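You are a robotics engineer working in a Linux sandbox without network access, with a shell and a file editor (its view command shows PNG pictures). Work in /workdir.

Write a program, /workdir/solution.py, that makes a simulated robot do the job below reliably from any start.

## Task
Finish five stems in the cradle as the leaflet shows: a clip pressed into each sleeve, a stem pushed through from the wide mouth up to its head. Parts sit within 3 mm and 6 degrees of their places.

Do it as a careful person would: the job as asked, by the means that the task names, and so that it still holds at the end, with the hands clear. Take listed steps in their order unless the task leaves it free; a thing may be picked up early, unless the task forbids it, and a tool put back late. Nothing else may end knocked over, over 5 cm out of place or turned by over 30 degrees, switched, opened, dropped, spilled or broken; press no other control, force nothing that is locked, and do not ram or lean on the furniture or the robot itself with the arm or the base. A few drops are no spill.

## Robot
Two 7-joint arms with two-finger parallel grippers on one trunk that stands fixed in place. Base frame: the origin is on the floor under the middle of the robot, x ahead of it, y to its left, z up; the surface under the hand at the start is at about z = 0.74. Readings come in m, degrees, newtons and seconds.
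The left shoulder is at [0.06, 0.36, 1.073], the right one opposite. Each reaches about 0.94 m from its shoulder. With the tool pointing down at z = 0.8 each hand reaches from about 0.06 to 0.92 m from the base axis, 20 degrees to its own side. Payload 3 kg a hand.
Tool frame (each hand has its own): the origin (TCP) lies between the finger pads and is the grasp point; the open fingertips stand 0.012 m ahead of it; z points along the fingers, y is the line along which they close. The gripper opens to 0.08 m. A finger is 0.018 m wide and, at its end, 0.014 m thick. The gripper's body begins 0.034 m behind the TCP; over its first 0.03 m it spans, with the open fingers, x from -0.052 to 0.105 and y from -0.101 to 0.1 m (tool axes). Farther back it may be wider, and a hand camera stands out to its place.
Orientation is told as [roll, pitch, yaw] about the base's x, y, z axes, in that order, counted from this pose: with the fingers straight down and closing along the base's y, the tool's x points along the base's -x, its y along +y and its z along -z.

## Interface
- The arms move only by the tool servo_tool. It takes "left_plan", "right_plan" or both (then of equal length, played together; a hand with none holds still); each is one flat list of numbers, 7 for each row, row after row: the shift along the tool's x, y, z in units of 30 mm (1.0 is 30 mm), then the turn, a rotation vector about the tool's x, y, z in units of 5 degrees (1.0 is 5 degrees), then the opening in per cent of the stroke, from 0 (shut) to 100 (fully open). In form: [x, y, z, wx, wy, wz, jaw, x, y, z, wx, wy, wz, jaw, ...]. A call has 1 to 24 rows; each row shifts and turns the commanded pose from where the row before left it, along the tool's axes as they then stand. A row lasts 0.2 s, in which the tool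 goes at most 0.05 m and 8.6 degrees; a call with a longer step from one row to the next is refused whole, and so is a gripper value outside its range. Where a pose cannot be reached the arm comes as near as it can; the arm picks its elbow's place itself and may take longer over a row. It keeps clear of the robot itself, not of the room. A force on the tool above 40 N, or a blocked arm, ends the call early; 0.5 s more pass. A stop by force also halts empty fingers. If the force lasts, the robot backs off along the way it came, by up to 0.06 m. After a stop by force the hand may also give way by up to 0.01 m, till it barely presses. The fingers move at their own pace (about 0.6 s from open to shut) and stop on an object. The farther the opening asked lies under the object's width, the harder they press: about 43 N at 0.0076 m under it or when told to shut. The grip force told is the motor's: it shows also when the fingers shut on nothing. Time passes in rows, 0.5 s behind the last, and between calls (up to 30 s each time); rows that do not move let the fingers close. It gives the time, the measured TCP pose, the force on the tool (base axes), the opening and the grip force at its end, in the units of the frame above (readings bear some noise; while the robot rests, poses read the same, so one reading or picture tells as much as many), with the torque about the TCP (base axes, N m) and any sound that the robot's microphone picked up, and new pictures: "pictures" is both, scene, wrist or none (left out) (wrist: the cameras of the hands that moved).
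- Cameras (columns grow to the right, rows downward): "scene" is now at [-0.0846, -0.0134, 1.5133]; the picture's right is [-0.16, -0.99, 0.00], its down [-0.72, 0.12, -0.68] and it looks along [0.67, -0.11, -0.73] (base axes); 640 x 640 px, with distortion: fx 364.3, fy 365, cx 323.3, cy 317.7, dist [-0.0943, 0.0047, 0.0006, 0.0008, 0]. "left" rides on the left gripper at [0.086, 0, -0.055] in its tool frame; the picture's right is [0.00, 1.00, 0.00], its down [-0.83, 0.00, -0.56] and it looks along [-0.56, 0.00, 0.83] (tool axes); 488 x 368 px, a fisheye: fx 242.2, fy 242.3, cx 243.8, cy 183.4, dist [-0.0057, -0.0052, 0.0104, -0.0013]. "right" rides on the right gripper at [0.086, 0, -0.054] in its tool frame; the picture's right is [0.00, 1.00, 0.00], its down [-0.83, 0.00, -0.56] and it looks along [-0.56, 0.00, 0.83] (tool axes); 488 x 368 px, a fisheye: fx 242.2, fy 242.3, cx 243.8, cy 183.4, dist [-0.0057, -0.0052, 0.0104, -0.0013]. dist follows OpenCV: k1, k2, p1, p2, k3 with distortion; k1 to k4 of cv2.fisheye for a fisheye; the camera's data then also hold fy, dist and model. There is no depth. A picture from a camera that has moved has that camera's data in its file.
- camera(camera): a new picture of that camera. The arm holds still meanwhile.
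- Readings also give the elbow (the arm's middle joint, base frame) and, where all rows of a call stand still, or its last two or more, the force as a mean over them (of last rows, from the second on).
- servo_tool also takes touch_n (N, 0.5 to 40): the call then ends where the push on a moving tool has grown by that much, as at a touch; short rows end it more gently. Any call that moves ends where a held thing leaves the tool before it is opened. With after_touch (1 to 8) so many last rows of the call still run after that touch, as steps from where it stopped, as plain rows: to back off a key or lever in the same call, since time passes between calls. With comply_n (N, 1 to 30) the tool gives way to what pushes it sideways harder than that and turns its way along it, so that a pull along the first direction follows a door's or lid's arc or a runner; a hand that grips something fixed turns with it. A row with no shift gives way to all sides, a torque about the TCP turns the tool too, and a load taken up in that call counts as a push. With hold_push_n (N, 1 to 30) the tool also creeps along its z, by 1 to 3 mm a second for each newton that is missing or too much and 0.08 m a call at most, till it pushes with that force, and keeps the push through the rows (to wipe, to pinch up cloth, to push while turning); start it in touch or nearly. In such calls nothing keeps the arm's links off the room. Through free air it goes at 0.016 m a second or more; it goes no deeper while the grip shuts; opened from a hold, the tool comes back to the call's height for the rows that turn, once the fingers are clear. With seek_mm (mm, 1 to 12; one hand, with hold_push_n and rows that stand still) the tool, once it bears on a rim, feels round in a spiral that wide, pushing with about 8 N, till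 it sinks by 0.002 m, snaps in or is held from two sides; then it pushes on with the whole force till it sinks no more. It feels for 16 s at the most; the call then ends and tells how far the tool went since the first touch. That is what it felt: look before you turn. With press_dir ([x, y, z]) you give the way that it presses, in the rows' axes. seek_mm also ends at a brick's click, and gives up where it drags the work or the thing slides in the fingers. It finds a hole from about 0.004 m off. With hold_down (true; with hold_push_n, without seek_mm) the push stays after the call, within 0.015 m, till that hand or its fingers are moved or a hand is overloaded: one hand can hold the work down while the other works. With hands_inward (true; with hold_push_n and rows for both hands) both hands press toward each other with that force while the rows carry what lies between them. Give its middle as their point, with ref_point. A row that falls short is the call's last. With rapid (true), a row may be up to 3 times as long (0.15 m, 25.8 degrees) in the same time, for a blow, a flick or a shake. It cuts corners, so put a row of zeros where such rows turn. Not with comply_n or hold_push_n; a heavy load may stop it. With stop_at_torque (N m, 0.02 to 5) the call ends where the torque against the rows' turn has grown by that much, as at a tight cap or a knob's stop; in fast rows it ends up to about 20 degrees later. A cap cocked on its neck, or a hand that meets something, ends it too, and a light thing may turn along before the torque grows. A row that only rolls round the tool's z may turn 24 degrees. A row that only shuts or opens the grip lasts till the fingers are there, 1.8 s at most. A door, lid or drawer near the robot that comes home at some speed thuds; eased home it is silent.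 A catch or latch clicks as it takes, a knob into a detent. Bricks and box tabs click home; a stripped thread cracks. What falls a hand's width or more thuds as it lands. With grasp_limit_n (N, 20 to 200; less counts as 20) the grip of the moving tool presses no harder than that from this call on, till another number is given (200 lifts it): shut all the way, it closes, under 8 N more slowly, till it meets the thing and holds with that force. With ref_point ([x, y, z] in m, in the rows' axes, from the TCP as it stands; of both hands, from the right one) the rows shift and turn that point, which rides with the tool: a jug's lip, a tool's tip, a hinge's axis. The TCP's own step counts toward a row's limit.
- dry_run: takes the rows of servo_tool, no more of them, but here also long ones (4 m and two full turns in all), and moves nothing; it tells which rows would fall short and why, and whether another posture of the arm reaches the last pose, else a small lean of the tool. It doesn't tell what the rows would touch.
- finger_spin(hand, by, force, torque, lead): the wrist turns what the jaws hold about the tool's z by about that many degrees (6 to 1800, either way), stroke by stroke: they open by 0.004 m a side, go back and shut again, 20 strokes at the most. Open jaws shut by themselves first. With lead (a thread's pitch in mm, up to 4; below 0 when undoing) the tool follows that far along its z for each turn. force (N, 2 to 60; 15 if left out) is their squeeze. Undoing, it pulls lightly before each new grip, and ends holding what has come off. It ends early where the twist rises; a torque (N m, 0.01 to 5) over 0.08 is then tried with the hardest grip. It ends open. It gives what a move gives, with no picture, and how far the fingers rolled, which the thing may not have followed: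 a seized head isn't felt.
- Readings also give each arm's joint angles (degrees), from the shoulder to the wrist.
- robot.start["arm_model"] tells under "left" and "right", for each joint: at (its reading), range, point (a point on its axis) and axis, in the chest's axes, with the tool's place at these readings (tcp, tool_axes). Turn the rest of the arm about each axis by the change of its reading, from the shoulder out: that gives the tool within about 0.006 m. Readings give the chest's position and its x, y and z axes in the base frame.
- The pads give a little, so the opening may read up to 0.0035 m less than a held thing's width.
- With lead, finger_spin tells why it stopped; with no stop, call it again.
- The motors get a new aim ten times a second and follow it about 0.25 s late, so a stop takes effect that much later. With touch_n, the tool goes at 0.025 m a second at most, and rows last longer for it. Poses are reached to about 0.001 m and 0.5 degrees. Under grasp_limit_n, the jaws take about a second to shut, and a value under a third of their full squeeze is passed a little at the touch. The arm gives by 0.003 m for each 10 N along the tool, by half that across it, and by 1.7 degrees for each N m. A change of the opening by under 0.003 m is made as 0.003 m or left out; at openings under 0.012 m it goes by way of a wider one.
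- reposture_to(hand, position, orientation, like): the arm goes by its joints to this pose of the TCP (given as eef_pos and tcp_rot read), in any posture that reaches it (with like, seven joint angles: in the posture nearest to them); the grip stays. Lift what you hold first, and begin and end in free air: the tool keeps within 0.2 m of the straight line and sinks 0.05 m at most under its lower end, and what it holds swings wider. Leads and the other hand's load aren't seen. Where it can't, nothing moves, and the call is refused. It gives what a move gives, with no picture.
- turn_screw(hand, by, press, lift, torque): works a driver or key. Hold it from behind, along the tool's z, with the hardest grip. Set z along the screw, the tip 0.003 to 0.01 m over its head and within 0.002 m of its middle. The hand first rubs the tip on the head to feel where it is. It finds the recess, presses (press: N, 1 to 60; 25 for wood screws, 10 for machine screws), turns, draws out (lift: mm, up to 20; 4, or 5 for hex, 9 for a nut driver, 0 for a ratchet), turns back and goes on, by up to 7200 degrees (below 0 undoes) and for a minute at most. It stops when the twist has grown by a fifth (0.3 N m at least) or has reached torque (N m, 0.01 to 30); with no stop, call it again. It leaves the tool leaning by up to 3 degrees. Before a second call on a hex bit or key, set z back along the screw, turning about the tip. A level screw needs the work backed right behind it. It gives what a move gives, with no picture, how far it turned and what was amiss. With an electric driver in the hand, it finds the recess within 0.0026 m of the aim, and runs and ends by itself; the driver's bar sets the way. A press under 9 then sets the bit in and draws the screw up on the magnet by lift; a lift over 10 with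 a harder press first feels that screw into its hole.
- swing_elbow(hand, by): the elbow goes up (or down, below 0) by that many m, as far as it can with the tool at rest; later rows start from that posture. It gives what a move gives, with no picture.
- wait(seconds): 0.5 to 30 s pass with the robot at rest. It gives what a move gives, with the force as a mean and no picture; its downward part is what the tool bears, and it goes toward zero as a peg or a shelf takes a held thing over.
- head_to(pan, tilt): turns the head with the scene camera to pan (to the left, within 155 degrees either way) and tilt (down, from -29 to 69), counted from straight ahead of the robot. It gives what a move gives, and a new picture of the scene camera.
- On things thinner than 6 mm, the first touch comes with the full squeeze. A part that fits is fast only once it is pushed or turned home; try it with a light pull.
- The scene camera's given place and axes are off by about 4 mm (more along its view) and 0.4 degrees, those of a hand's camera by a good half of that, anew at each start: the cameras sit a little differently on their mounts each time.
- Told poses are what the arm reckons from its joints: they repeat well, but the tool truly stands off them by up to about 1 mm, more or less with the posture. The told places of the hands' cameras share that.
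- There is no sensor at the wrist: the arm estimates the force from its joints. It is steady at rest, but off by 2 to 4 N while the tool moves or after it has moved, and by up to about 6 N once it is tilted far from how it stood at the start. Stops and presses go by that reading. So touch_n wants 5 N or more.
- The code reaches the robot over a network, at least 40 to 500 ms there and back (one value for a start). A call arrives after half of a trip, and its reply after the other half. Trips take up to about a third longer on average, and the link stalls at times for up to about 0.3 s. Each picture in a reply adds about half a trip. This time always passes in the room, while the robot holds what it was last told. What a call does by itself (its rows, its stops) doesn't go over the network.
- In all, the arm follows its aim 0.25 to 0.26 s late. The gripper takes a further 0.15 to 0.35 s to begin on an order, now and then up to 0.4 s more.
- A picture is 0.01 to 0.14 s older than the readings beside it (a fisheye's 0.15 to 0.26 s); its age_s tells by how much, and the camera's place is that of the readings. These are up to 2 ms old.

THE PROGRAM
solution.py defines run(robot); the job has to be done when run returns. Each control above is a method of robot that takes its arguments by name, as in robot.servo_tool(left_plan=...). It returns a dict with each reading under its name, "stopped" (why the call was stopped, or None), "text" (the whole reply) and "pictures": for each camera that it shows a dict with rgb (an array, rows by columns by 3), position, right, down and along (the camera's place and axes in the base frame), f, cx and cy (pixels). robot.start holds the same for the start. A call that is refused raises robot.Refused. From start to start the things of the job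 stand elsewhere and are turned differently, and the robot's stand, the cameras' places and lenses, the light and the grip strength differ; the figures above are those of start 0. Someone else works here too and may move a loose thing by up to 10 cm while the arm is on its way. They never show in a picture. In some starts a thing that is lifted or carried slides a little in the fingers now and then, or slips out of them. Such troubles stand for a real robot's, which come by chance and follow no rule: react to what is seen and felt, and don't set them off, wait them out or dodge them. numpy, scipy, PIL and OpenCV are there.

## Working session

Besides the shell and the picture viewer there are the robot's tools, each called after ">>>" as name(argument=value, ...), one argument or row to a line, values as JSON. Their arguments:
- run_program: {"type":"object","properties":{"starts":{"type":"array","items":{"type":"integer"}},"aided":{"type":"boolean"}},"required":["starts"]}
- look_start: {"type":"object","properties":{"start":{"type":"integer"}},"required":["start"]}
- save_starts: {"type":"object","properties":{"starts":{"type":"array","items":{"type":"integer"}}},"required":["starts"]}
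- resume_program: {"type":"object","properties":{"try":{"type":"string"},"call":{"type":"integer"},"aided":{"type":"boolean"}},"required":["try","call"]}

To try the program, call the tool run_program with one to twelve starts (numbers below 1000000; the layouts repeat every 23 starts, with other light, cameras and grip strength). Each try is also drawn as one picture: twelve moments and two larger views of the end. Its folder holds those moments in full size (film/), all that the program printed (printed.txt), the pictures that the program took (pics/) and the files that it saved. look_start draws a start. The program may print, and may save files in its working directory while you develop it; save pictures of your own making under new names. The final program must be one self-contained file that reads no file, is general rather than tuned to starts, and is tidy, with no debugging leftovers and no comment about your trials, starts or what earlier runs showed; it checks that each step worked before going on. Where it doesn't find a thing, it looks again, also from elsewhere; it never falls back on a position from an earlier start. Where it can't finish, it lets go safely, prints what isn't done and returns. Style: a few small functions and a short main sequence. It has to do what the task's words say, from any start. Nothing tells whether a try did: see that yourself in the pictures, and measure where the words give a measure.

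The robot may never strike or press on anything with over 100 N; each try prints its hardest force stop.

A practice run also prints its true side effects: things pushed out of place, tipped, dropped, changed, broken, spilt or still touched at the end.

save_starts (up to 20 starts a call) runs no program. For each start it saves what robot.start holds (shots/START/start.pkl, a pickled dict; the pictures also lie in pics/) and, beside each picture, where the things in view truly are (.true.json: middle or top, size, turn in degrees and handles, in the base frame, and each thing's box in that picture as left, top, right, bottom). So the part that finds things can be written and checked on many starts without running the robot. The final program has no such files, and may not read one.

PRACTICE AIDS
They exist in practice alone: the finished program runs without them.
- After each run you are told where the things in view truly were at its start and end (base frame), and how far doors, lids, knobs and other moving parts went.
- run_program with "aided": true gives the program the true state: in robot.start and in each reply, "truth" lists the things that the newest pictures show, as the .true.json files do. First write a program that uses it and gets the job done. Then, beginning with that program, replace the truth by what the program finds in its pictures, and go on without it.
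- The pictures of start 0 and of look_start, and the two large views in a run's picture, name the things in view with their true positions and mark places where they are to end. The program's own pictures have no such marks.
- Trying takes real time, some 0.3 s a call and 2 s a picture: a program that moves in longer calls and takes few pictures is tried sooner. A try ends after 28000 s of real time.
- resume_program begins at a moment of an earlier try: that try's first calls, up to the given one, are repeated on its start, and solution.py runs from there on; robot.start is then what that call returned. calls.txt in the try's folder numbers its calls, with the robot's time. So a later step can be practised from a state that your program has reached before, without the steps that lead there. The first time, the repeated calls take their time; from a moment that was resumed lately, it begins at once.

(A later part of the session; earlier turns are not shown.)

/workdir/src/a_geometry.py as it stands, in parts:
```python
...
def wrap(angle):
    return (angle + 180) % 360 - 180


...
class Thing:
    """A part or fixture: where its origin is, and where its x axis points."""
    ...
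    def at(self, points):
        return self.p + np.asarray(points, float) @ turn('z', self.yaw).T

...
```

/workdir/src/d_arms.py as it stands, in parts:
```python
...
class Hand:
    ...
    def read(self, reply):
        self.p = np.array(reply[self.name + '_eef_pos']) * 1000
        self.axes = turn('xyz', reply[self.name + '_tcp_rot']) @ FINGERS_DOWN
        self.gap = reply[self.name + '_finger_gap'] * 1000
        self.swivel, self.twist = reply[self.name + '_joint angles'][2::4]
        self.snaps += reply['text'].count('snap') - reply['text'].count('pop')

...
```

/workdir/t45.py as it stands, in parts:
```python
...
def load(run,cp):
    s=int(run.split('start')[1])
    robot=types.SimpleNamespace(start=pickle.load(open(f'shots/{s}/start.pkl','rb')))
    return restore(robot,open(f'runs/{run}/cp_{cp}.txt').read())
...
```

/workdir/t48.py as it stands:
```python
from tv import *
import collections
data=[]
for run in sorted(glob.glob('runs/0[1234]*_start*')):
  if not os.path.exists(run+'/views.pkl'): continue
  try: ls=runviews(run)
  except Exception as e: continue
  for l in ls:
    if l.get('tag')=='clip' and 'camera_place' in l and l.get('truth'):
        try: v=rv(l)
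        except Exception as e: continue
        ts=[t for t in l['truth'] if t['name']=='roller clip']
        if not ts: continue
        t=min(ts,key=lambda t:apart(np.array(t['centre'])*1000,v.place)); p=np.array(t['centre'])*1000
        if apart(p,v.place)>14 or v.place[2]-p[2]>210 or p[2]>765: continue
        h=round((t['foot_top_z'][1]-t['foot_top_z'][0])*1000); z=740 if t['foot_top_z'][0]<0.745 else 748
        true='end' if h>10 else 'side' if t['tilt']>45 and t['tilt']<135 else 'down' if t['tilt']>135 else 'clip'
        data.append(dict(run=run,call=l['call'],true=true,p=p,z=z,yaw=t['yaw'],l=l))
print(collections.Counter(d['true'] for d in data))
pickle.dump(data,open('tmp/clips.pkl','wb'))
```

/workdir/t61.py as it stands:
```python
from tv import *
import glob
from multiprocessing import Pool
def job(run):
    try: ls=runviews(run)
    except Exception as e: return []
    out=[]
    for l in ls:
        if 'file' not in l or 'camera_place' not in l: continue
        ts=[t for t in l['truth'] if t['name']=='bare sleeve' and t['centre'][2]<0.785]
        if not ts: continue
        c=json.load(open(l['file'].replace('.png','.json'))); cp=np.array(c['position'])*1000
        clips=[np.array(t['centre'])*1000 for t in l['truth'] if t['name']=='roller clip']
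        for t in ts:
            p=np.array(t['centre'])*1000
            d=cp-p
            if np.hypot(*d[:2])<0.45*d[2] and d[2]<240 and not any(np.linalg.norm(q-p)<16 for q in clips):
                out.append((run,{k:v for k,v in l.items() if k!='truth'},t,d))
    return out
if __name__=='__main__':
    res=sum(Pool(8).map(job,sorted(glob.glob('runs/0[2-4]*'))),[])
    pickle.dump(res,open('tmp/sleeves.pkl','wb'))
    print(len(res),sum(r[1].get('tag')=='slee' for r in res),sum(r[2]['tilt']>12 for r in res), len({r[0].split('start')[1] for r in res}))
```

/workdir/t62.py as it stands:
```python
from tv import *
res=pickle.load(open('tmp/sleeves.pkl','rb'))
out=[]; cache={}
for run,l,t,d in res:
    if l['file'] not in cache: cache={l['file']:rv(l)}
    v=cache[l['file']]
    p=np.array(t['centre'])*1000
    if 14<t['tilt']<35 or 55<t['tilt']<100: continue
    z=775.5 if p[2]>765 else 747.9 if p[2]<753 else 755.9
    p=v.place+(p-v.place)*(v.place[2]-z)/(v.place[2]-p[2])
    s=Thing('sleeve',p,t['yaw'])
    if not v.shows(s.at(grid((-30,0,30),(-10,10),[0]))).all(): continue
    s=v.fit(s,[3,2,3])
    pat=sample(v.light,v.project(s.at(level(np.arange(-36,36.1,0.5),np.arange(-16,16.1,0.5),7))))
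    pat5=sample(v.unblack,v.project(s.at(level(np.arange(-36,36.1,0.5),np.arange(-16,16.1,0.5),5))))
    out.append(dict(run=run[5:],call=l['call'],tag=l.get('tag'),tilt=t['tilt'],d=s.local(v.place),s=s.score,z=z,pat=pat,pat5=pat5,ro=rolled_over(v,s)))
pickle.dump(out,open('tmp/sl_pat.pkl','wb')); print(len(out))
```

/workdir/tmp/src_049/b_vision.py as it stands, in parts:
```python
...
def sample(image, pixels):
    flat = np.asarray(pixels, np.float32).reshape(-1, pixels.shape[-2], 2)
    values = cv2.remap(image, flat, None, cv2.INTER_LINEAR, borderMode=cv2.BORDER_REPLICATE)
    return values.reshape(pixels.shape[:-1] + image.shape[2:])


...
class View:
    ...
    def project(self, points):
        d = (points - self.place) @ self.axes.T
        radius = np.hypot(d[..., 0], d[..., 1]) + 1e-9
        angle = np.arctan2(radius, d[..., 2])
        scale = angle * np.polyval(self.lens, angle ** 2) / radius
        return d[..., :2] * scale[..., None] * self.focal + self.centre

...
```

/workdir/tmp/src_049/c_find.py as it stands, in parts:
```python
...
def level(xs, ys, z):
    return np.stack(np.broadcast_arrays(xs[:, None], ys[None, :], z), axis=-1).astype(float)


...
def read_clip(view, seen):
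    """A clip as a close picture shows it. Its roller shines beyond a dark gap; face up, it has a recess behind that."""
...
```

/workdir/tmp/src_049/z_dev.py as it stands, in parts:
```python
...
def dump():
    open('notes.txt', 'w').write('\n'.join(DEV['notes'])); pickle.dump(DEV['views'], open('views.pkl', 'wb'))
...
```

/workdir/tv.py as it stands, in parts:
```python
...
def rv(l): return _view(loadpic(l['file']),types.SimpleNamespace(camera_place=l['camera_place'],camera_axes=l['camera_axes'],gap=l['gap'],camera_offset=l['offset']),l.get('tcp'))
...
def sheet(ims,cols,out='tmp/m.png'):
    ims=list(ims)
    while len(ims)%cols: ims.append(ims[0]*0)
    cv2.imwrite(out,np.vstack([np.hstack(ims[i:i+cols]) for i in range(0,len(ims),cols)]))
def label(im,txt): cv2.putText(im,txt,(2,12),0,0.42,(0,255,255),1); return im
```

>>> run_program(
  starts=[0,6,13,14,19,21],
  aided=true,
)

```text
start 0: the program ran to its end; ended at 601 s after 302 calls; force stops 0; side effects: none; picture: runs/050_start0/film.png
truly, at the start (base frame, m): bare sleeve middle [0.587, 0.191, 0.748], turned 5.0 degrees; bare stem middle [0.7, -0.21, 0.755], turned 6.0 degrees; bare sleeve middle [0.587, 0.114, 0.748], turned 165.0 degrees; bare stem middle [0.702, -0.245, 0.755], turned 4.0 degrees; bare sleeve middle [0.849, 0.142, 0.748], turned -135.0 degrees; bare stem middle [0.704, -0.281, 0.755], turned 3.0 degrees; bare sleeve middle [0.725, 0.118, 0.748], turned -28.0 degrees; bare stem middle [0.706, -0.317, 0.755], turned 2.0 degrees; bare sleeve middle [0.795, 0.307, 0.748], turned 124.0 degrees; bare stem middle [0.708, -0.353, 0.755], turned 0.0 degrees; roller clip middle [0.708, 0.245, 0.742], turned -179.0 degrees; tied white cord middle [0.538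, -0.235, 0.741]; tied white cord middle [0.539, -0.266, 0.741]; tied white cord middle [0.54, -0.301, 0.74]; tied white cord middle [0.541, -0.336, 0.74]; tied white cord middle [0.543, -0.368, 0.739]
truly, at the end (base frame, m): bare sleeve middle [0.651, 0.157, 0.748], turned -2.0 degrees; bare stem middle [0.7, -0.21, 0.755], turned 6.0 degrees; bare sleeve middle [0.57, 0.134, 0.749], turned 151.0 degrees; bare stem middle [0.702, -0.245, 0.755], turned 4.0 degrees; bare sleeve middle [0.849, 0.142, 0.748], turned -135.0 degrees; bare stem middle [0.704, -0.281, 0.755], turned 3.0 degrees; bare sleeve middle [0.725, 0.118, 0.748], turned -28.0 degrees; bare stem middle [0.706, -0.317, 0.755], turned 2.0 degrees; bare sleeve middle [0.795, 0.307, 0.748], turned 124.0 degrees; bare stem middle [0.708, -0.353, 0.755], turned 0.0 degrees; roller clip middle [0.708, 0.245, 0.742], turned -179.0 degrees; roller clip middle [0.743, -0.121, 0.742], turned -71.0 degrees; roller clip middle [0.805, 0.09, 0.742], turned -5.0 degrees; flat brown box right back ear middle [0.604, 0.6, 0.741], turned to 0.0 degrees (shut 90.0, open 0.0); flat brown box right lid wing middle [0.615, 0.501, 0.741], turned to 0.0 degrees (shut 90.0, open 0.0); tied white cord middle [0.543, -0.368, 0.739]
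truly, parts that move: flat brown box right back ear turns from 90 (shut) to 0 (open) degrees: 0 at the start, 0 to 0 on the way, 0 at the end; white tip turns from 0 (shut) to 90 (open) degrees: 3 at the start, 3 to 4 on the way, 4 at the end; white tip turns from 0 (shut) to 90 (open) degrees: -5 at the start, -5 to -5 on the way, -5 at the end; white tip turns from 0 (shut) to 90 (open) degrees: 8 at the start, 8 to 8 on the way, 8 at the end; white tip turns from 0 (shut) to 90 (open) degrees: 3 at the start, 3 to 3 on the way, 3 at the end; white tip turns from 0 (shut) to 90 (open) degrees: 4 at the start, 4 to 4 on the way, 4 at the end; white tip turns from 0 (shut) to 90 (open) degrees: -7 at the start, -7 to -7 on the way, -7 at the end; flat brown box lid flap turns from 90 (shut) to 0 (open) degrees: 0 at the start, 0 to 0 on the way, 0 at the end
[37] ## state 0 [587. 114. 748.]
[57] ## state 0 [569. 133. 748.]
[84] ## state 42 [569. 133. 749.]
[109] ## state 90 [571. 134. 751.]
[127] ## state 138 [571. 135. 749.]
[146] ## state 180 [570. 135. 748.]
[171] ## state 0 [587. 191. 748.]
[193] ## state 0 [650. 172. 748.]
[218] ## state 0 [651. 165. 748.]
[246] ## state 0 [651. 157. 748.]
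[265] ## state 0 [650. 173. 748.]
[286] ## state 0 [651. 165. 748.]
[302] ## real 813

start 6: the program ran to its end; ended at 557 s after 293 calls; force stops 0; side effects: none; picture: runs/050_start6/film.png
truly, at the start (base frame, m): bare sleeve middle [0.741, 0.288, 0.748], turned 89.0 degrees; bare stem middle [0.754, -0.134, 0.755], turned 11.0 degrees; bare sleeve middle [0.635, -0.067, 0.748], turned 175.0 degrees; bare stem middle [0.759, -0.17, 0.755], turned 9.0 degrees; bare sleeve middle [0.67, 0.366, 0.748], turned 70.0 degrees; bare stem middle [0.764, -0.205, 0.755], turned 8.0 degrees; bare sleeve middle [0.804, 0.25, 0.748], turned -68.0 degrees; bare stem middle [0.769, -0.241, 0.755], turned 7.0 degrees; bare sleeve middle [0.794, 0.435, 0.748], turned -58.0 degrees; bare stem middle [0.774, -0.276, 0.755], turned 5.0 degrees; roller clip middle [0.644, 0.291, 0.742], turned -80.0 degrees; roller clip middle [0.57, 0.223, 0.742], turned -121.0 degrees; roller clip middle [0.657, 0.086, 0.75], turned -87.0 degrees; tied white cord middle [0.598, -0.205, 0.745]; tied white cord middle [0.594, -0.173, 0.745]; tied white cord middle [0.602, -0.24, 0.745]
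truly, at the end (base frame, m): bare sleeve middle [0.741, 0.29, 0.748], turned 89.0 degrees; bare stem middle [0.754, -0.134, 0.755], turned 11.0 degrees; bare sleeve middle [0.663, 0.223, 0.748], turned 151.0 degrees; bare stem middle [0.759, -0.17, 0.755], turned 9.0 degrees; bare sleeve middle [0.61, -0.087, 0.748], turned 2.0 degrees; bare stem middle [0.764, -0.205, 0.755], turned 8.0 degrees; bare sleeve middle [0.804, 0.25, 0.748], turned -68.0 degrees; bare stem middle [0.769, -0.241, 0.755], turned 7.0 degrees; bare sleeve middle [0.794, 0.435, 0.748], turned -58.0 degrees; bare stem middle [0.774, -0.276, 0.755], turned 5.0 degrees; flat brown box right lid wing middle [0.614, 0.601, 0.741], turned to 0.0 degrees (shut 90.0, open 0.0); flat brown box right back ear middle [0.604, 0.7, 0.741], turned to 0.0 degrees (shut 90.0, open 0.0); red washer middle [0.695, -0.615, 0.743], turned -90.0 degrees; flat brown box lid flap middle [0.715, 0.513, 0.741], turned to 0.0 degrees (shut 90.0, open 0.0); flat brown box lid middle [0.715, 0.604, 0.741], turned to 0.0 degrees (shut 90.0, open 0.0); tied white cord middle [0.61, -0.307, 0.744]
truly, parts that move: white tip turns from 0 (shut) to 90 (open) degrees: -5 at the start, -5 to -5 on the way, -5 at the end; white tip turns from 0 (shut) to 90 (open) degrees: 8 at the start, 8 to 8 on the way, 8 at the end; white tip turns from 0 (shut) to 90 (open) degrees: 3 at the start, 3 to 3 on the way, 3 at the end; white tip turns from 0 (shut) to 90 (open) degrees: -7 at the start, -7 to -7 on the way, -7 at the end; white tip turns from 0 (shut) to 90 (open) degrees: 4 at the start, 4 to 4 on the way, 4 at the end; flat brown box right lid wing turns from 90 (shut) to 0 (open) degrees: 0 at the start, 0 to 0 on the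 way, 0 at the end; flat brown box right back ear turns from 90 (shut) to 0 (open) degrees: 0 at the start, 0 to 0 on the way, 0 at the end; flat brown box lid flap turns from 90 (shut) to 0 (open) degrees: 0 at the start, 0 to 0 on the way, 0 at the end
[37] ## state 0 [635. -67. 748.]
[57] ## state 0 [670. 233. 748.]
[84] ## state 0 [667. 227. 748.]
[103] ## state 0 [662. 219. 748.]
[125] ## state 0 [671. 235. 748.]
[147] ## state 42 [671. 236. 749.]
[166] ## state 0 [670. 366. 748.]
[190] ## state 0 [678. 363. 748.]
[214] ## state 0 [610. -88. 748.]
[238] ## state 0 [610. -96. 748.]
[258] ## state 42 [611. -97. 749.]
[276] ## state 90 [611. -96. 751.]
[293] ## real 775

start 13: the program ran to its end; ended at 434 s after 288 calls; force stops 0; side effects: none; picture: runs/050_start13/film.png
truly, at the start (base frame, m): bare sleeve middle [0.606, 0.25, 0.748], turned 10.0 degrees; bare stem middle [0.814, -0.148, 0.755], turned 2.0 degrees; bare sleeve middle [0.729, 0.238, 0.748], turned -99.0 degrees; bare stem middle [0.814, -0.184, 0.755], turned 0.0 degrees; bare sleeve middle [0.695, 0.317, 0.748], turned -165.0 degrees; bare stem middle [0.813, -0.219, 0.755], turned -1.0 degrees; bare sleeve middle [0.84, 0.34, 0.748], turned 110.0 degrees; bare stem middle [0.813, -0.255, 0.755], turned -2.0 degrees; bare sleeve middle [0.578, 0.333, 0.748], turned 138.0 degrees; bare stem middle [0.812, -0.291, 0.755], turned -4.0 degrees; clip bar middle [0.597, 0.083, 0.746], turned -90.0 degrees; tied white cord middle [0.646, -0.264, 0.744]; tied white cord middle [0.648, -0.229, 0.745]; tied white cord middle [0.645, -0.296, 0.744]; tied white cord middle [0.649, -0.194, 0.745]; tied white cord middle [0.651, -0.162, 0.745]
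truly, at the end (base frame, m): bare sleeve middle [0.619, 0.204, 0.748], turned 6.0 degrees; bare stem middle [0.814, -0.148, 0.755], turned 2.0 degrees; bare sleeve middle [0.729, 0.238, 0.748], turned -99.0 degrees; bare stem middle [0.814, -0.184, 0.755], turned 0.0 degrees; bare sleeve middle [0.695, 0.317, 0.748], turned -165.0 degrees; bare stem middle [0.813, -0.219, 0.755], turned -1.0 degrees; bare sleeve middle [0.84, 0.34, 0.748], turned 110.0 degrees; bare stem middle [0.813, -0.255, 0.755], turned -2.0 degrees; bare sleeve middle [0.567, 0.319, 0.748], turned 139.0 degrees; bare stem middle [0.812, -0.291, 0.755], turned -4.0 degrees; roller clip middle [0.833, -0.04, 0.742], turned 73.0 degrees; roller clip middle [0.755, -0.076, 0.742], turned -167.0 degrees; flat brown box right lid wing middle [0.614, 0.601, 0.741], turned to 0.0 degrees (shut 90.0, open 0.0); flat brown box right back ear middle [0.604, 0.7, 0.741], turned to 0.0 degrees (shut 90.0, open 0.0); red washer middle [0.695, -0.615, 0.743], turned -90.0 degrees; flat brown box lid flap middle [0.715, 0.513, 0.741], turned to 0.0 degrees (shut 90.0, open 0.0)
truly, parts that move: flat brown box right lid wing turns from 90 (shut) to 0 (open) degrees: 0 at the start, 0 to 0 on the way, 0 at the end; flat brown box right back ear turns from 90 (shut) to 0 (open) degrees: 0 at the start, 0 to 0 on the way, 0 at the end; flat brown box lid flap turns from 90 (shut) to 0 (open) degrees: 0 at the start, 0 to 0 on the way, 0 at the end; white tip turns from 0 (shut) to 90 (open) degrees: -5 at the start, -5 to 4 on the way, 4 at the end
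[37] ## state 0 [578. 333. 748.]
[56] ## state 42 [577. 331. 749.]
[75] ## state 90 [578. 331. 751.]
[101] ## state 138 [578. 333. 749.]
[119] ## state 180 [577. 332. 748.]
[137] ## state 180 [572. 325. 748.]
[155] ## state 0 [606. 250. 748.]
[179] ## state 0 [609. 242. 748.]
[202] ## state 0 [611. 234. 748.]
[220] ## state 0 [613. 229. 748.]
[246] ## state 0 [615. 220. 748.]
[271] ## state 0 [617. 212. 748.]
[288] ## real 655

start 14: the program ran to its end; ended at 240 s after 144 calls; force stops 0; side effects: none; picture: runs/050_start14/film.png
truly, at the start (base frame, m): bare sleeve middle [0.636, 0.308, 0.748], turned -83.0 degrees; bare stem middle [0.797, -0.199, 0.755], turned -2.0 degrees; bare sleeve middle [0.802, 0.303, 0.748], turned -13.0 degrees; bare stem middle [0.794, -0.234, 0.755], turned -4.0 degrees; bare sleeve middle [0.776, 0.23, 0.748], turned -167.0 degrees; bare stem middle [0.791, -0.27, 0.755], turned -5.0 degrees; bare sleeve middle [0.562, 0.282, 0.748], turned 43.0 degrees; bare stem middle [0.787, -0.306, 0.755], turned -6.0 degrees; bare sleeve middle [0.874, 0.226, 0.748], turned -143.0 degrees; bare stem middle [0.784, -0.341, 0.755], turned -8.0 degrees; tied white cord middle [0.633, -0.199, 0.745]; tied white cord middle [0.629, -0.231, 0.745]; tied white cord middle [0.625, -0.266, 0.745]; tied white cord middle [0.621, -0.301, 0.744]; tied white cord middle [0.617, -0.333, 0.744]; clip bar middle [0.597, 0.033, 0.746], turned -90.0 degrees
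truly, at the end (base frame, m): bare sleeve middle [0.651, 0.188, 0.748], turned -2.0 degrees; bare stem middle [0.797, -0.199, 0.755], turned -2.0 degrees; bare sleeve middle [0.802, 0.303, 0.748], turned -13.0 degrees; bare stem middle [0.794, -0.234, 0.755], turned -4.0 degrees; bare sleeve middle [0.776, 0.23, 0.748], turned -167.0 degrees; bare stem middle [0.791, -0.27, 0.755], turned -5.0 degrees; bare sleeve middle [0.581, 0.354, 0.748], turned 43.0 degrees; bare stem middle [0.787, -0.306, 0.755], turned -6.0 degrees; bare sleeve middle [0.874, 0.226, 0.748], turned -143.0 degrees; bare stem middle [0.784, -0.341, 0.755], turned -8.0 degrees; roller clip middle [0.575, 0.193, 0.742], turned -110.0 degrees; roller clip middle [0.88, -0.092, 0.742], turned -69.0 degrees; flat brown box right lid wing middle [0.615, 0.55, 0.741], turned to 0.0 degrees (shut 90.0, open 0.0); flat brown box right back ear middle [0.605, 0.649, 0.741], turned to 0.0 degrees (shut 90.0, open 0.0); flat brown box lid middle [0.715, 0.553, 0.741], turned to 0.0 degrees (shut 90.0, open 0.0); flat brown box right side middle [0.604, 0.75, 0.741], turned to 0.0 degrees (shut 90.0, open 0.0)
truly, parts that move: flat brown box right lid wing turns from 90 (shut) to 0 (open) degrees: 0 at the start, 0 to 0 on the way, 0 at the end; flat brown box right back ear turns from 90 (shut) to 0 (open) degrees: 0 at the start, 0 to 0 on the way, 0 at the end; white tip turns from 0 (shut) to 90 (open) degrees: -5 at the start, -5 to -5 on the way, -5 at the end; white tip turns from 0 (shut) to 90 (open) degrees: 8 at the start, 8 to 8 on the way, 8 at the end; white tip turns from 0 (shut) to 90 (open) degrees: 4 at the start, 4 to 4 on the way, 4 at the end; flat brown box lid flap turns from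 90 (shut) to 0 (open) degrees: 0 at the start, 0 to 0 on the way, 0 at the end; flat brown box lid turns from 90 (shut) to 0 (open) degrees: 0 at the start, 0 to 0 on the way, 0 at the end; flat brown box right side turns from 90 (shut) to 0 (open) degrees: 0 at the start, 0 to 0 on the way, 0 at the end
[43] ## state 0 [636. 308. 748.]
[61] ## state 0 [628. 307. 748.]
[79] ## state 0 [619. 306. 748.]
[97] ## state 0 [651. 205. 748.]
[121] ## state 0 [651. 198. 748.]
[139] ## state 0 [651. 188. 748.]
[144] ## real 295

start 19: the program ran to its end; ended at 488 s after 291 calls; force stops 0; side effects: none; picture: runs/050_start19/film.png
truly, at the start (base frame, m): bare sleeve middle [0.608, 0.345, 0.748], turned -75.0 degrees; bare stem middle [0.761, -0.146, 0.755], turned 16.0 degrees; bare sleeve middle [0.727, 0.303, 0.748], turned 70.0 degrees; bare stem middle [0.769, -0.181, 0.755], turned 14.0 degrees; bare sleeve middle [0.718, 0.407, 0.748], turned 80.0 degrees; bare stem middle [0.777, -0.216, 0.755], turned 13.0 degrees; bare sleeve middle [0.878, 0.272, 0.748], turned -5.0 degrees; bare stem middle [0.785, -0.251, 0.755], turned 12.0 degrees; bare sleeve middle [0.614, 0.241, 0.748], turned -110.0 degrees; bare stem middle [0.793, -0.286, 0.755], turned 10.0 degrees; roller clip middle [0.635, -0.031, 0.742], turned 42.0 degrees; flat brown box right back ear middle [0.604, 0.7, 0.741], turned to 0.0 degrees (shut 90.0, open 0.0); flat brown box right side middle [0.604, 0.8, 0.741], turned to 0.0 degrees (shut 90.0, open 0.0); flat brown box right front ear middle [0.604, 0.902, 0.741], turned to -0.0 degrees (shut 90.0, open 0.0); flat brown box right lid wing middle [0.614, 0.601, 0.741], turned to 0.0 degrees (shut 90.0, open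 0.0); tied white cord middle [0.605, -0.198, 0.745]
truly, at the end (base frame, m): bare sleeve middle [0.657, 0.356, 0.748], turned -72.0 degrees; bare stem middle [0.761, -0.146, 0.755], turned 16.0 degrees; bare sleeve middle [0.727, 0.303, 0.748], turned 70.0 degrees; bare stem middle [0.769, -0.181, 0.755], turned 14.0 degrees; bare sleeve middle [0.718, 0.407, 0.748], turned 80.0 degrees; bare stem middle [0.777, -0.216, 0.755], turned 13.0 degrees; bare sleeve middle [0.878, 0.272, 0.748], turned -5.0 degrees; bare stem middle [0.785, -0.251, 0.755], turned 12.0 degrees; bare sleeve middle [0.615, 0.241, 0.751], turned -110.0 degrees; bare stem middle [0.793, -0.286, 0.755], turned 10.0 degrees; roller clip middle [0.743, -0.041, 0.742], turned -173.0 degrees; roller clip middle [0.723, 0.235, 0.742], turned 34.0 degrees; flat brown box right lid wing middle [0.614, 0.601, 0.741], turned to 0.0 degrees (shut 90.0, open 0.0); flat brown box right back ear middle [0.604, 0.7, 0.741], turned to 0.0 degrees (shut 90.0, open 0.0); red washer middle [0.695, -0.615, 0.743], turned -90.0 degrees; flat brown box lid flap middle [0.715, 0.513, 0.741], turned to 0.0 degrees (shut 90.0, open 0.0)
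truly, parts that move: flat brown box right back ear turns from 90 (shut) to 0 (open) degrees: 0 at the start, 0 to 0 on the way, 0 at the end; flat brown box right side turns from 90 (shut) to 0 (open) degrees: 0 at the start, 0 to 0 on the way, 0 at the end; flat brown box right front ear turns from 90 (shut) to 0 (open) degrees: -0 at the start, -0 to -0 on the way, -0 at the end; flat brown box right lid wing turns from 90 (shut) to 0 (open) degrees: 0 at the start, 0 to 0 on the way, 0 at the end; flat brown box lid flap turns from 90 (shut) to 0 (open) degrees: 0 at the start, 0 to 0 on the way, 0 at the end; white tip turns from 0 (shut) to 90 (open) degrees: -5 at the start, -5 to -5 on the way, -5 at the end; white tip turns from 0 (shut) to 90 (open) degrees: 8 at the start, 8 to 8 on the way, 8 at the end; white tip turns from 0 (shut) to 90 (open) degrees: 3 at the start, 3 to 3 on the way, 3 at the end
[37] ## state 0 [608. 345. 748.]
[56] ## state 0 [617. 347. 748.]
[79] ## state 0 [625. 350. 748.]
[101] ## state 0 [633. 352. 748.]
[126] ## state 0 [641. 354. 748.]
[145] ## state 0 [649. 355. 748.]
[169] ## state 0 [614. 241. 748.]
[195] ## state 42 [614. 240. 749.]
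[213] ## state 90 [614. 240. 751.]
[236] ## state 138 [616. 240. 749.]
[258] ## state 180 [616. 240. 748.]
[277] ## state 138 [615. 240. 749.]
[291] ## real 728

start 21: the program ran to its end; ended at 461 s after 271 calls; force stops 0; side effects: none; picture: runs/050_start21/film.png
truly, at the start (base frame, m): bare sleeve middle [0.598, 0.216, 0.748], turned -168.0 degrees; bare stem middle [0.81, -0.158, 0.755], turned 4.0 degrees; bare sleeve middle [0.774, 0.398, 0.748], turned 42.0 degrees; bare stem middle [0.81, -0.194, 0.755], turned 2.0 degrees; bare sleeve middle [0.781, 0.269, 0.748], turned 10.0 degrees; bare stem middle [0.81, -0.229, 0.755], turned 1.0 degrees; bare sleeve middle [0.723, 0.207, 0.748], turned 159.0 degrees; bare stem middle [0.811, -0.265, 0.755], turned 0.0 degrees; bare sleeve middle [0.854, 0.432, 0.748], turned 87.0 degrees; bare stem middle [0.811, -0.301, 0.755], turned -2.0 degrees; roller clip middle [0.584, 0.3, 0.742], turned 155.0 degrees; roller clip middle [0.703, 0.311, 0.742], turned -174.0 degrees; roller clip middle [0.535, 0.23, 0.742], turned -36.0 degrees; tied white cord middle [0.645, -0.242, 0.745]; tied white cord middle [0.646, -0.207, 0.745]; tied white cord middle [0.645, -0.278, 0.744]
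truly, at the end (base frame, m): bare sleeve middle [0.568, 0.068, 0.751], turned 119.0 degrees; bare stem middle [0.81, -0.158, 0.755], turned 4.0 degrees; bare sleeve middle [0.774, 0.398, 0.748], turned 42.0 degrees; bare stem middle [0.81, -0.194, 0.755], turned 2.0 degrees; bare sleeve middle [0.781, 0.269, 0.748], turned 10.0 degrees; bare stem middle [0.81, -0.229, 0.755], turned 1.0 degrees; bare sleeve middle [0.559, 0.163, 0.751], turned 45.0 degrees; bare stem middle [0.811, -0.265, 0.755], turned 0.0 degrees; bare sleeve middle [0.854, 0.432, 0.748], turned 87.0 degrees; bare stem middle [0.811, -0.301, 0.755], turned -2.0 degrees; roller clip middle [0.584, 0.3, 0.742], turned 155.0 degrees; roller clip middle [0.779, -0.059, 0.742], turned 112.0 degrees; roller clip middle [0.703, 0.311, 0.742], turned -174.0 degrees; roller clip middle [0.535, 0.23, 0.742], turned -36.0 degrees; flat brown box right lid wing middle [0.614, 0.601, 0.741], turned to 0.0 degrees (shut 90.0, open 0.0); flat brown box right back ear middle [0.604, 0.7, 0.741], turned to 0.0 degrees (shut 90.0, open 0.0)
truly, parts that move: flat brown box right lid wing turns from 90 (shut) to 0 (open) degrees: 0 at the start, 0 to 0 on the way, 0 at the end; white tip turns from 0 (shut) to 90 (open) degrees: -5 at the start, -5 to -5 on the way, -5 at the end; white tip turns from 0 (shut) to 90 (open) degrees: 3 at the start, 3 to 3 on the way, 3 at the end; white tip turns from 0 (shut) to 90 (open) degrees: 8 at the start, 8 to 8 on the way, 8 at the end; white tip turns from 0 (shut) to 90 (open) degrees: 4 at the start, 4 to 4 on the way, 4 at the end; flat brown box right back ear turns from 90 (shut) to 0 (open) degrees: 0 at the start, 0 to 0 on the way, 0 at the end; flat brown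 box lid flap turns from 90 (shut) to 0 (open) degrees: 0 at the start, 0 to 0 on the way, 0 at the end; flat brown box lid turns from 90 (shut) to 0 (open) degrees: 0 at the start, 0 to 0 on the way, 0 at the end
[37] ## state 0 [598. 216. 748.]
[56] ## state 0 [600. 208. 748.]
[78] ## state 0 [602. 201. 748.]
[100] ## state 0 [604. 193. 748.]
[118] ## state 8 [569.  69. 751.]
[130] ## state 8 [569.  69. 751.]
[143] ## state 0 [723. 207. 748.]
[165] ## state 42 [561. 162. 749.]
[190] ## state 90 [562. 161. 751.]
[207] ## state 138 [560. 162. 749.]
[232] ## state 180 [560. 163. 748.]
[255] ## state 138 [560. 163. 749.]
[271] ## real 623
```

```bash
cd /workdir; sed -i "s/runs\/0\[2-4\]\*/runs\/0[2-5]*/" t61.py; python t61.py; sed -i "s/if 14<t\['tilt'\]<35 or 55<t\['tilt'\]<100: continue/if 14<t['tilt']<35 or 55<t['tilt']<80: continue/" t62.py; python t62.py; cat > t69.py <<'E'
from tv import *
out=[o for o in pickle.load(open('tmp/sl_pat.pkl','rb')) if abs(o['d'][1])<14 and abs(o['d'][0])<25]
s=sorted([o for o in out if o['tilt']>30 and o['run'][:3]=='050'],key=lambda o:(o['tilt'],o['run'],o['call']))
ims=[]
for o in s:
    im=np.uint8(np.clip((o['pat'][25:-25]-2.6)*110,0,255)); im=cv2.cvtColor(cv2.resize(im,None,fx=2.2,fy=2.2,interpolation=cv2.INTER_CUBIC),cv2.COLOR_GRAY2BGR)
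    label(im,f"{o['run'][9:]}:{o['call']} t{o['tilt']} h{o['d'][2]:.0f}"); cv2.putText(im,f"s{o['s']:.2f} {o['ro']}",(2,26),0,0.42,(0,255,255),1); ims.append(im)
print(len(ims)); sheet(ims,10)
E
python t69.py
```

```text
1216 460 114 21
1170
44
```

View /workdir/tmp/m.png

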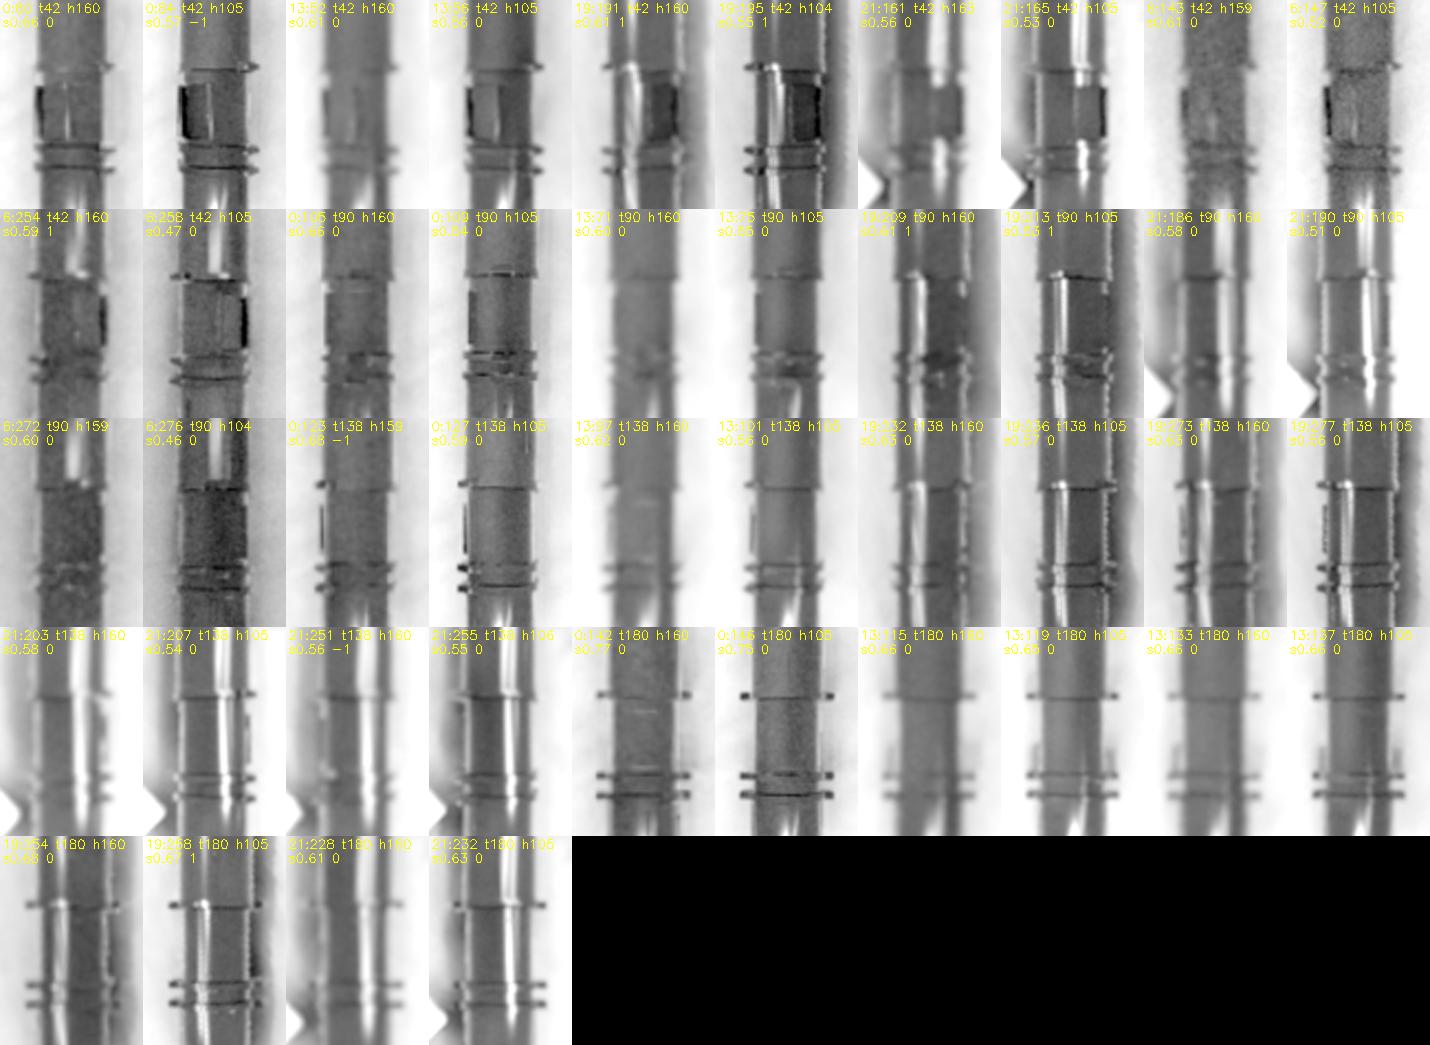

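```bash
cd /workdir; cat > t70.py <<'E'
from tv import *
allo=pickle.load(open('tmp/sl_pat.pkl','rb'))
out=[o for o in allo if abs(o['d'][1])<14 and abs(o['d'][0])<25]
X=np.arange(-36,36.1,0.5); Y=np.arange(-16,16.1,0.5)
def box(p,x0,x1,y0,y1): return p[(X>=x0)&(X<=x1)][:,(Y>=y0)&(Y<=y1)]
def hole(o):
    p=o['pat']; r=[]
    for y0,y1 in ((-3.5,-0.5),(0.5,3.5)):
        r.append((box(p,-7,-4.5,y0,y1).mean()+box(p,12,14,y0,y1).mean())/2-box(p,-2,6,y0,y1).mean())
    return min(r)
def hole2(o):
    p=o['pat']; r=[]
    for y0,y1 in ((-3.5,-0.5),(0.5,3.5)):
        r.append(box(p,-7,-4.5,y0,y1).mean()-box(p,-2,1,y0,y1).mean())
    return min(r)
def asym(o):
    p=o['pat5']; r=[]
    own=np.median(box(p,-20,25,-4,4))
    for s in (1,-1):
        q=p[:,::s]
        def W(x0,x1):
            prof=box(q,x0,x1,5,13).mean(axis=0); g=prof[-3:].mean()
            return np.clip((g-prof)/max(g-own,0.2),-0.2,1.3).sum()*0.5
        r.append(W(-2,6)-(W(-17,-12)+W(18,23))/2)
    return r[0]-r[1]
def asym2(o):
    p=o['pat5']; r=[]
    for s in (1,-1):
        q=p[:,::s]
        r.append((box(q,-17,-12,6.5,10).mean()+box(q,18,23,6.5,10).mean())/2-box(q,-2,6,6.5,10).mean())
    return r[0]-r[1]
for f in (hole,hole2,asym,asym2):
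  print(f.__name__)
  for name,sel in (('up loose',lambda o:o['tilt']<12 and o['z']<770),('up seated',lambda o:o['tilt']<12 and o['z']>770),('42',lambda o:35<o['tilt']<55),('90',lambda o:80<o['tilt']<100),('138',lambda o:100<o['tilt']<150),('180',lambda o:o['tilt']>160)):
    s=sorted([o for o in out if sel(o)],key=lambda o:(o['run'],o['call'])); h=np.array([f(o) for o in s])
    if len(s)>20: print('  ',name,len(s),np.percentile(h,[0,1,5,25,50,75,95,99,100]).round(2).tolist())
    else: print('  ',name,h.round(2).tolist())
E
python t70.py
```

```text
hole
   up loose 301 [0.05, 0.11, 0.14, 0.2, 0.25, 0.33, 0.47, 0.53, 0.54]
   up seated 242 [0.06, 0.07, 0.09, 0.27, 0.34, 0.43, 0.49, 0.54, 0.56]
   42 [0.0, -0.11999999731779099, -0.07999999821186066, -0.009999999776482582, -0.05999999865889549, -0.18000000715255737, -0.11999999731779099, -0.10999999940395355, -0.05000000074505806, -0.09000000357627869, -0.1899999976158142, -0.25, -0.18000000715255737, -0.23000000417232513]
   90 [-0.05999999865889549, -0.10000000149011612, -0.07999999821186066, -0.14000000059604645, -0.09000000357627869, -0.05999999865889549, -0.07000000029802322, -0.12999999523162842, -0.05000000074505806, -0.05000000074505806]
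   138 [-0.07999999821186066, -0.09000000357627869, -0.05000000074505806, -0.07999999821186066, -0.03999999910593033, -0.019999999552965164, -0.07000000029802322, -0.019999999552965164, -0.05999999865889549, -0.07999999821186066, -0.09000000357627869, -0.07000000029802322]
   180 [-0.019999999552965164, -0.03999999910593033, -0.07000000029802322, -0.07000000029802322, -0.05999999865889549, -0.07000000029802322, -0.07000000029802322, -0.03999999910593033, -0.019999999552965164, -0.07000000029802322, -0.10999999940395355]
hole2
   up loose 301 [-0.01, 0.05, 0.09, 0.16, 0.22, 0.3, 0.45, 0.51, 0.52]
   up seated 242 [-0.07, 0.01, 0.03, 0.16, 0.23, 0.32, 0.41, 0.48, 0.51]
   42 [0.0, -0.20999999344348907, 0.03999999910593033, -0.019999999552965164, 0.0, -0.09000000357627869, -0.10000000149011612, -0.07000000029802322, -0.09000000357627869, -0.09000000357627869, -0.11999999731779099, -0.23000000417232513, -0.18000000715255737, -0.38999998569488525]
   90 [0.029999999329447746, -0.03999999910593033, -0.019999999552965164, -0.05000000074505806, -0.009999999776482582, -0.009999999776482582, -0.10999999940395355, -0.20000000298023224, -0.03999999910593033, -0.07000000029802322]
   138 [-0.03999999910593033, -0.05000000074505806, -0.0, -0.07000000029802322, -0.03999999910593033, -0.05999999865889549, -0.09000000357627869, -0.05999999865889549, -0.09000000357627869, -0.07000000029802322, -0.10999999940395355, -0.10000000149011612]
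   180 [-0.18000000715255737, 0.029999999329447746, -0.05000000074505806, -0.05999999865889549, -0.07000000029802322, -0.05999999865889549, -0.03999999910593033, -0.05000000074505806, -0.029999999329447746, -0.05000000074505806, -0.11999999731779099]
asym
   up loose 301 [-1.31, -1.15, -0.92, -0.43, -0.03, 0.47, 0.96, 1.44, 2.26]
   up seated 242 [-2.41, -2.12, -1.97, -1.1, -0.61, -0.07, 0.71, 1.21, 1.54]
   42 [-2.740000009536743, -2.5299999713897705, -1.8600000143051147, -2.430000066757202, -1.350000023841858, -1.6799999475479126, 3.1700000762939453, 3.569999933242798, 2.5199999809265137, 1.7899999618530273, -1.5, -1.809999942779541, 1.7200000286102295, 1.7300000190734863]
   90 [-0.49000000953674316, -0.6800000071525574, -0.14000000059604645, -0.6600000262260437, 2.1700000762939453, 2.880000114440918, 0.3400000035762787, 0.5400000214576721, 0.6100000143051147, 0.10000000149011612]
   138 [-0.6700000166893005, -0.6399999856948853, -0.3700000047683716, -0.47999998927116394, 1.0299999713897705, 1.5, 0.10000000149011612, 0.949999988079071, 1.0099999904632568, 0.6100000143051147, -1.7999999523162842, -0.5099999904632568]
   180 [0.7400000095367432, -0.0, -0.10000000149011612, -0.11999999731779099, 0.15000000596046448, 0.12999999523162842, 0.25999999046325684, 0.7400000095367432, 1.4800000190734863, -0.33000001311302185, -0.3199999928474426]
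asym2
   up loose 301 [-0.4, -0.29, -0.23, -0.13, -0.01, 0.1, 0.23, 0.28, 0.31]
   up seated 242 [-0.73, -0.53, -0.47, -0.21, -0.05, 0.09, 0.22, 0.31, 0.67]
   42 [-0.8100000023841858, -0.6899999976158142, -0.6100000143051147, -0.8100000023841858, -0.4300000071525574, -0.5799999833106995, 0.7300000190734863, 0.8199999928474426, 0.5400000214576721, 0.550000011920929, -0.49000000953674316, -0.6399999856948853, 0.5600000023841858, 0.6399999856948853]
   90 [-0.1599999964237213, -0.1899999976158142, 0.009999999776482582, -0.1599999964237213, 0.41999998688697815, 0.5099999904632568, -0.03999999910593033, 0.07999999821186066, 0.11999999731779099, 0.05000000074505806]
   138 [-0.25999999046325684, -0.27000001072883606, -0.14000000059604645, -0.17000000178813934, 0.2199999988079071, 0.25999999046325684, -0.05999999865889549, 0.09000000357627869, 0.25, 0.1899999976158142, -0.30000001192092896, -0.10000000149011612]
   180 [-0.33000001311302185, 0.009999999776482582, 0.009999999776482582, -0.009999999776482582, 0.05999999865889549, -0.029999999329447746, 0.009999999776482582, 0.18000000715255737, 0.28999999165534973, -0.07999999821186066, -0.09000000357627869]
```

```bash
cd /workdir; python t48.py; cat > t71.py <<'E'
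from tv import *
from multiprocessing import Pool
data=[d for d in pickle.load(open('tmp/clips.pkl','rb')) if d['true'] in ('clip','down')]
def one(d):
    rs=np.random.RandomState(d['call'])
    v=rv(d['l']); seen=Thing('clip',np.r_[d['p'][:2]+rs.uniform(-1,1,2),d['z']+2.5],0)
    c=read_clip(v,seen)
    pat=sample(v.light,v.project(c.at(level(np.arange(-8,8.1,0.25),np.arange(-6,6.1,0.25),2))))
    return dict(true=d['true'],kind=c.kind,run=d['run'][5:],call=d['call'],pat=pat,h=v.place[2]-c.p[2],dy=abs(wrap(c.yaw-d['yaw'])))
with Pool(2) as P: R=P.map(one,data)
pickle.dump(R,open('tmp/cl_pat.pkl','wb'))
E
python t71.py; cat > t72.py <<'E'
from tv import *
R=pickle.load(open('tmp/cl_pat.pkl','rb'))
X=np.arange(-8,8.1,0.25); Y=np.arange(-6,6.1,0.25)
def box(p,x0,x1,y0,y1): return p[(X>=x0)&(X<=x1)][:,(Y>=y0)&(Y<=y1)]
def m(o):
    p=o['pat']; return float((box(p,-5,-4,-1.5,1.5).mean()+(box(p,-3,0,-3,-3).mean()+box(p,-3,0,3,3).mean())/2)/2-box(p,-3,-1,-1.5,1.5).mean())
up=sorted([o for o in R if o['true']=='clip'],key=m); dn=sorted([o for o in R if o['true']=='down'],key=m)
print(len(up),[round(m(o),2) for o in up[:24]],np.median([m(o) for o in up])); print([round(m(o),2) for o in dn])
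ims=[]
for o in up[:20]+dn[-20:]:
    lo=np.median(o['pat'][14:-14,12:-12])
    im=np.uint8(np.clip((o['pat']-lo)*200+110,0,255))[::-1]; im=cv2.cvtColor(cv2.resize(im,None,fx=3,fy=3,interpolation=cv2.INTER_CUBIC),cv2.COLOR_GRAY2BGR)
    label(im,f"{o['run'][:3]}_{o['run'][9:]}:{o['call']} {o['true']}"); cv2.putText(im,f"{m(o):.2f} h{o['h']:.0f} {o['dy']:.0f}",(2,26),0,0.42,(0,255,255),1); ims.append(im)
sheet(ims,10)
E
python t72.py
```

```text
Counter({'clip': 263, 'end': 75, 'side': 6, 'down': 5})
263 [-0.31, -0.16, -0.05, 0.01, 0.04, 0.07, 0.07, 0.13, 0.13, 0.14, 0.17, 0.18, 0.2, 0.2, 0.22, 0.22, 0.22, 0.22, 0.22, 0.22, 0.23, 0.23, 0.23, 0.23] 0.4275064468383789
[0.01, 0.01, 0.03, 0.04, 0.06]
```

View /workdir/tmp/m.png

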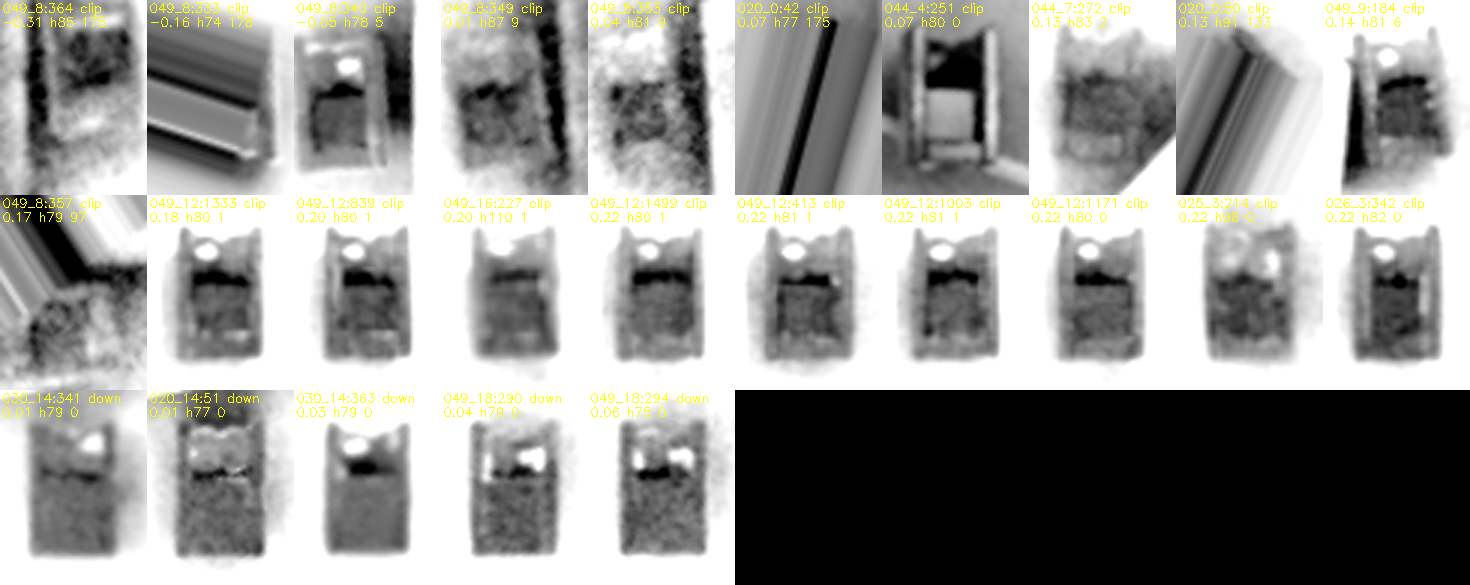

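```bash
cd /workdir; cat > t73.py <<'E'
import glob,re
for run in sorted(glob.glob('runs/0[45]*_start*')):
    try: L=open(run+'/notes.txt').read().split('\n')
    except: continue
    plan=insp=None
    for i,l in enumerate(L):
        if '## inspect' in l: insp=l
        if '## plan' in l: plan=l
        if 'grasp_limit_n' in l and insp and 'sleeve' in insp and plan and ' o80' not in plan and plan is not None:
            m=re.search(r'\[([^\]]*)\] \[([^\]]*)\] F.*gap ([\d.]+)',l.split(']',1)[1]); s=re.search(r'sleeve[a-z ]* \[([^\]]*)\] (-?\d+).*err \[([^\]]*)\]',insp)
            if not s: continue
            import numpy as np
            p=np.array(m[1].split(),float); q=np.array(s[1].split(),float)-np.array(s[3].split(),float); a=np.radians(float(s[2])); x=(p-q)[:2]@[np.cos(a),np.sin(a)]
            g=re.search(r'gap ([\d.]+)',L[i+1])
            print(run[5:],l.split()[0],re.search(r'\[[^\]]*\] o\d+',plan[8:])[0],'tcp x %.1f z %.1f'%(x,p[2]),'gap',m[3],g and g[1]); plan=None
E
python t73.py
```

```text
041_start4 [131] [15. 15.  0.] o38 tcp x 25.9 z 756.7 gap 18.3 18.3
042_start2 [123] [150.  35.   0.] o49 tcp x -20.8 z 758.3 gap 16.7 16.7
044_start4 [124] [15. 15.  0.] o38 tcp x 24.5 z 756.7 gap 18.3 18.3
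048_start1 [143] [180.  15.   0.] o28 tcp x -19.9 z 757.5 gap 18.5 18.5
049_start17 [162] [180.  25.   0.] o28 tcp x 24.3 z 757.5 gap 18.6 18.6
049_start18 [41] [180. -15.  -0.] o28 tcp x 27.3 z 756.9 gap 21.6 13.9
049_start18 [111] [180.  25.   0.] o28 tcp x -21.5 z 757.8 gap 18.5 18.5
049_start18 [186] [180. -15.  -0.] o28 tcp x 26.6 z 757.8 gap 16.5 16.5
```

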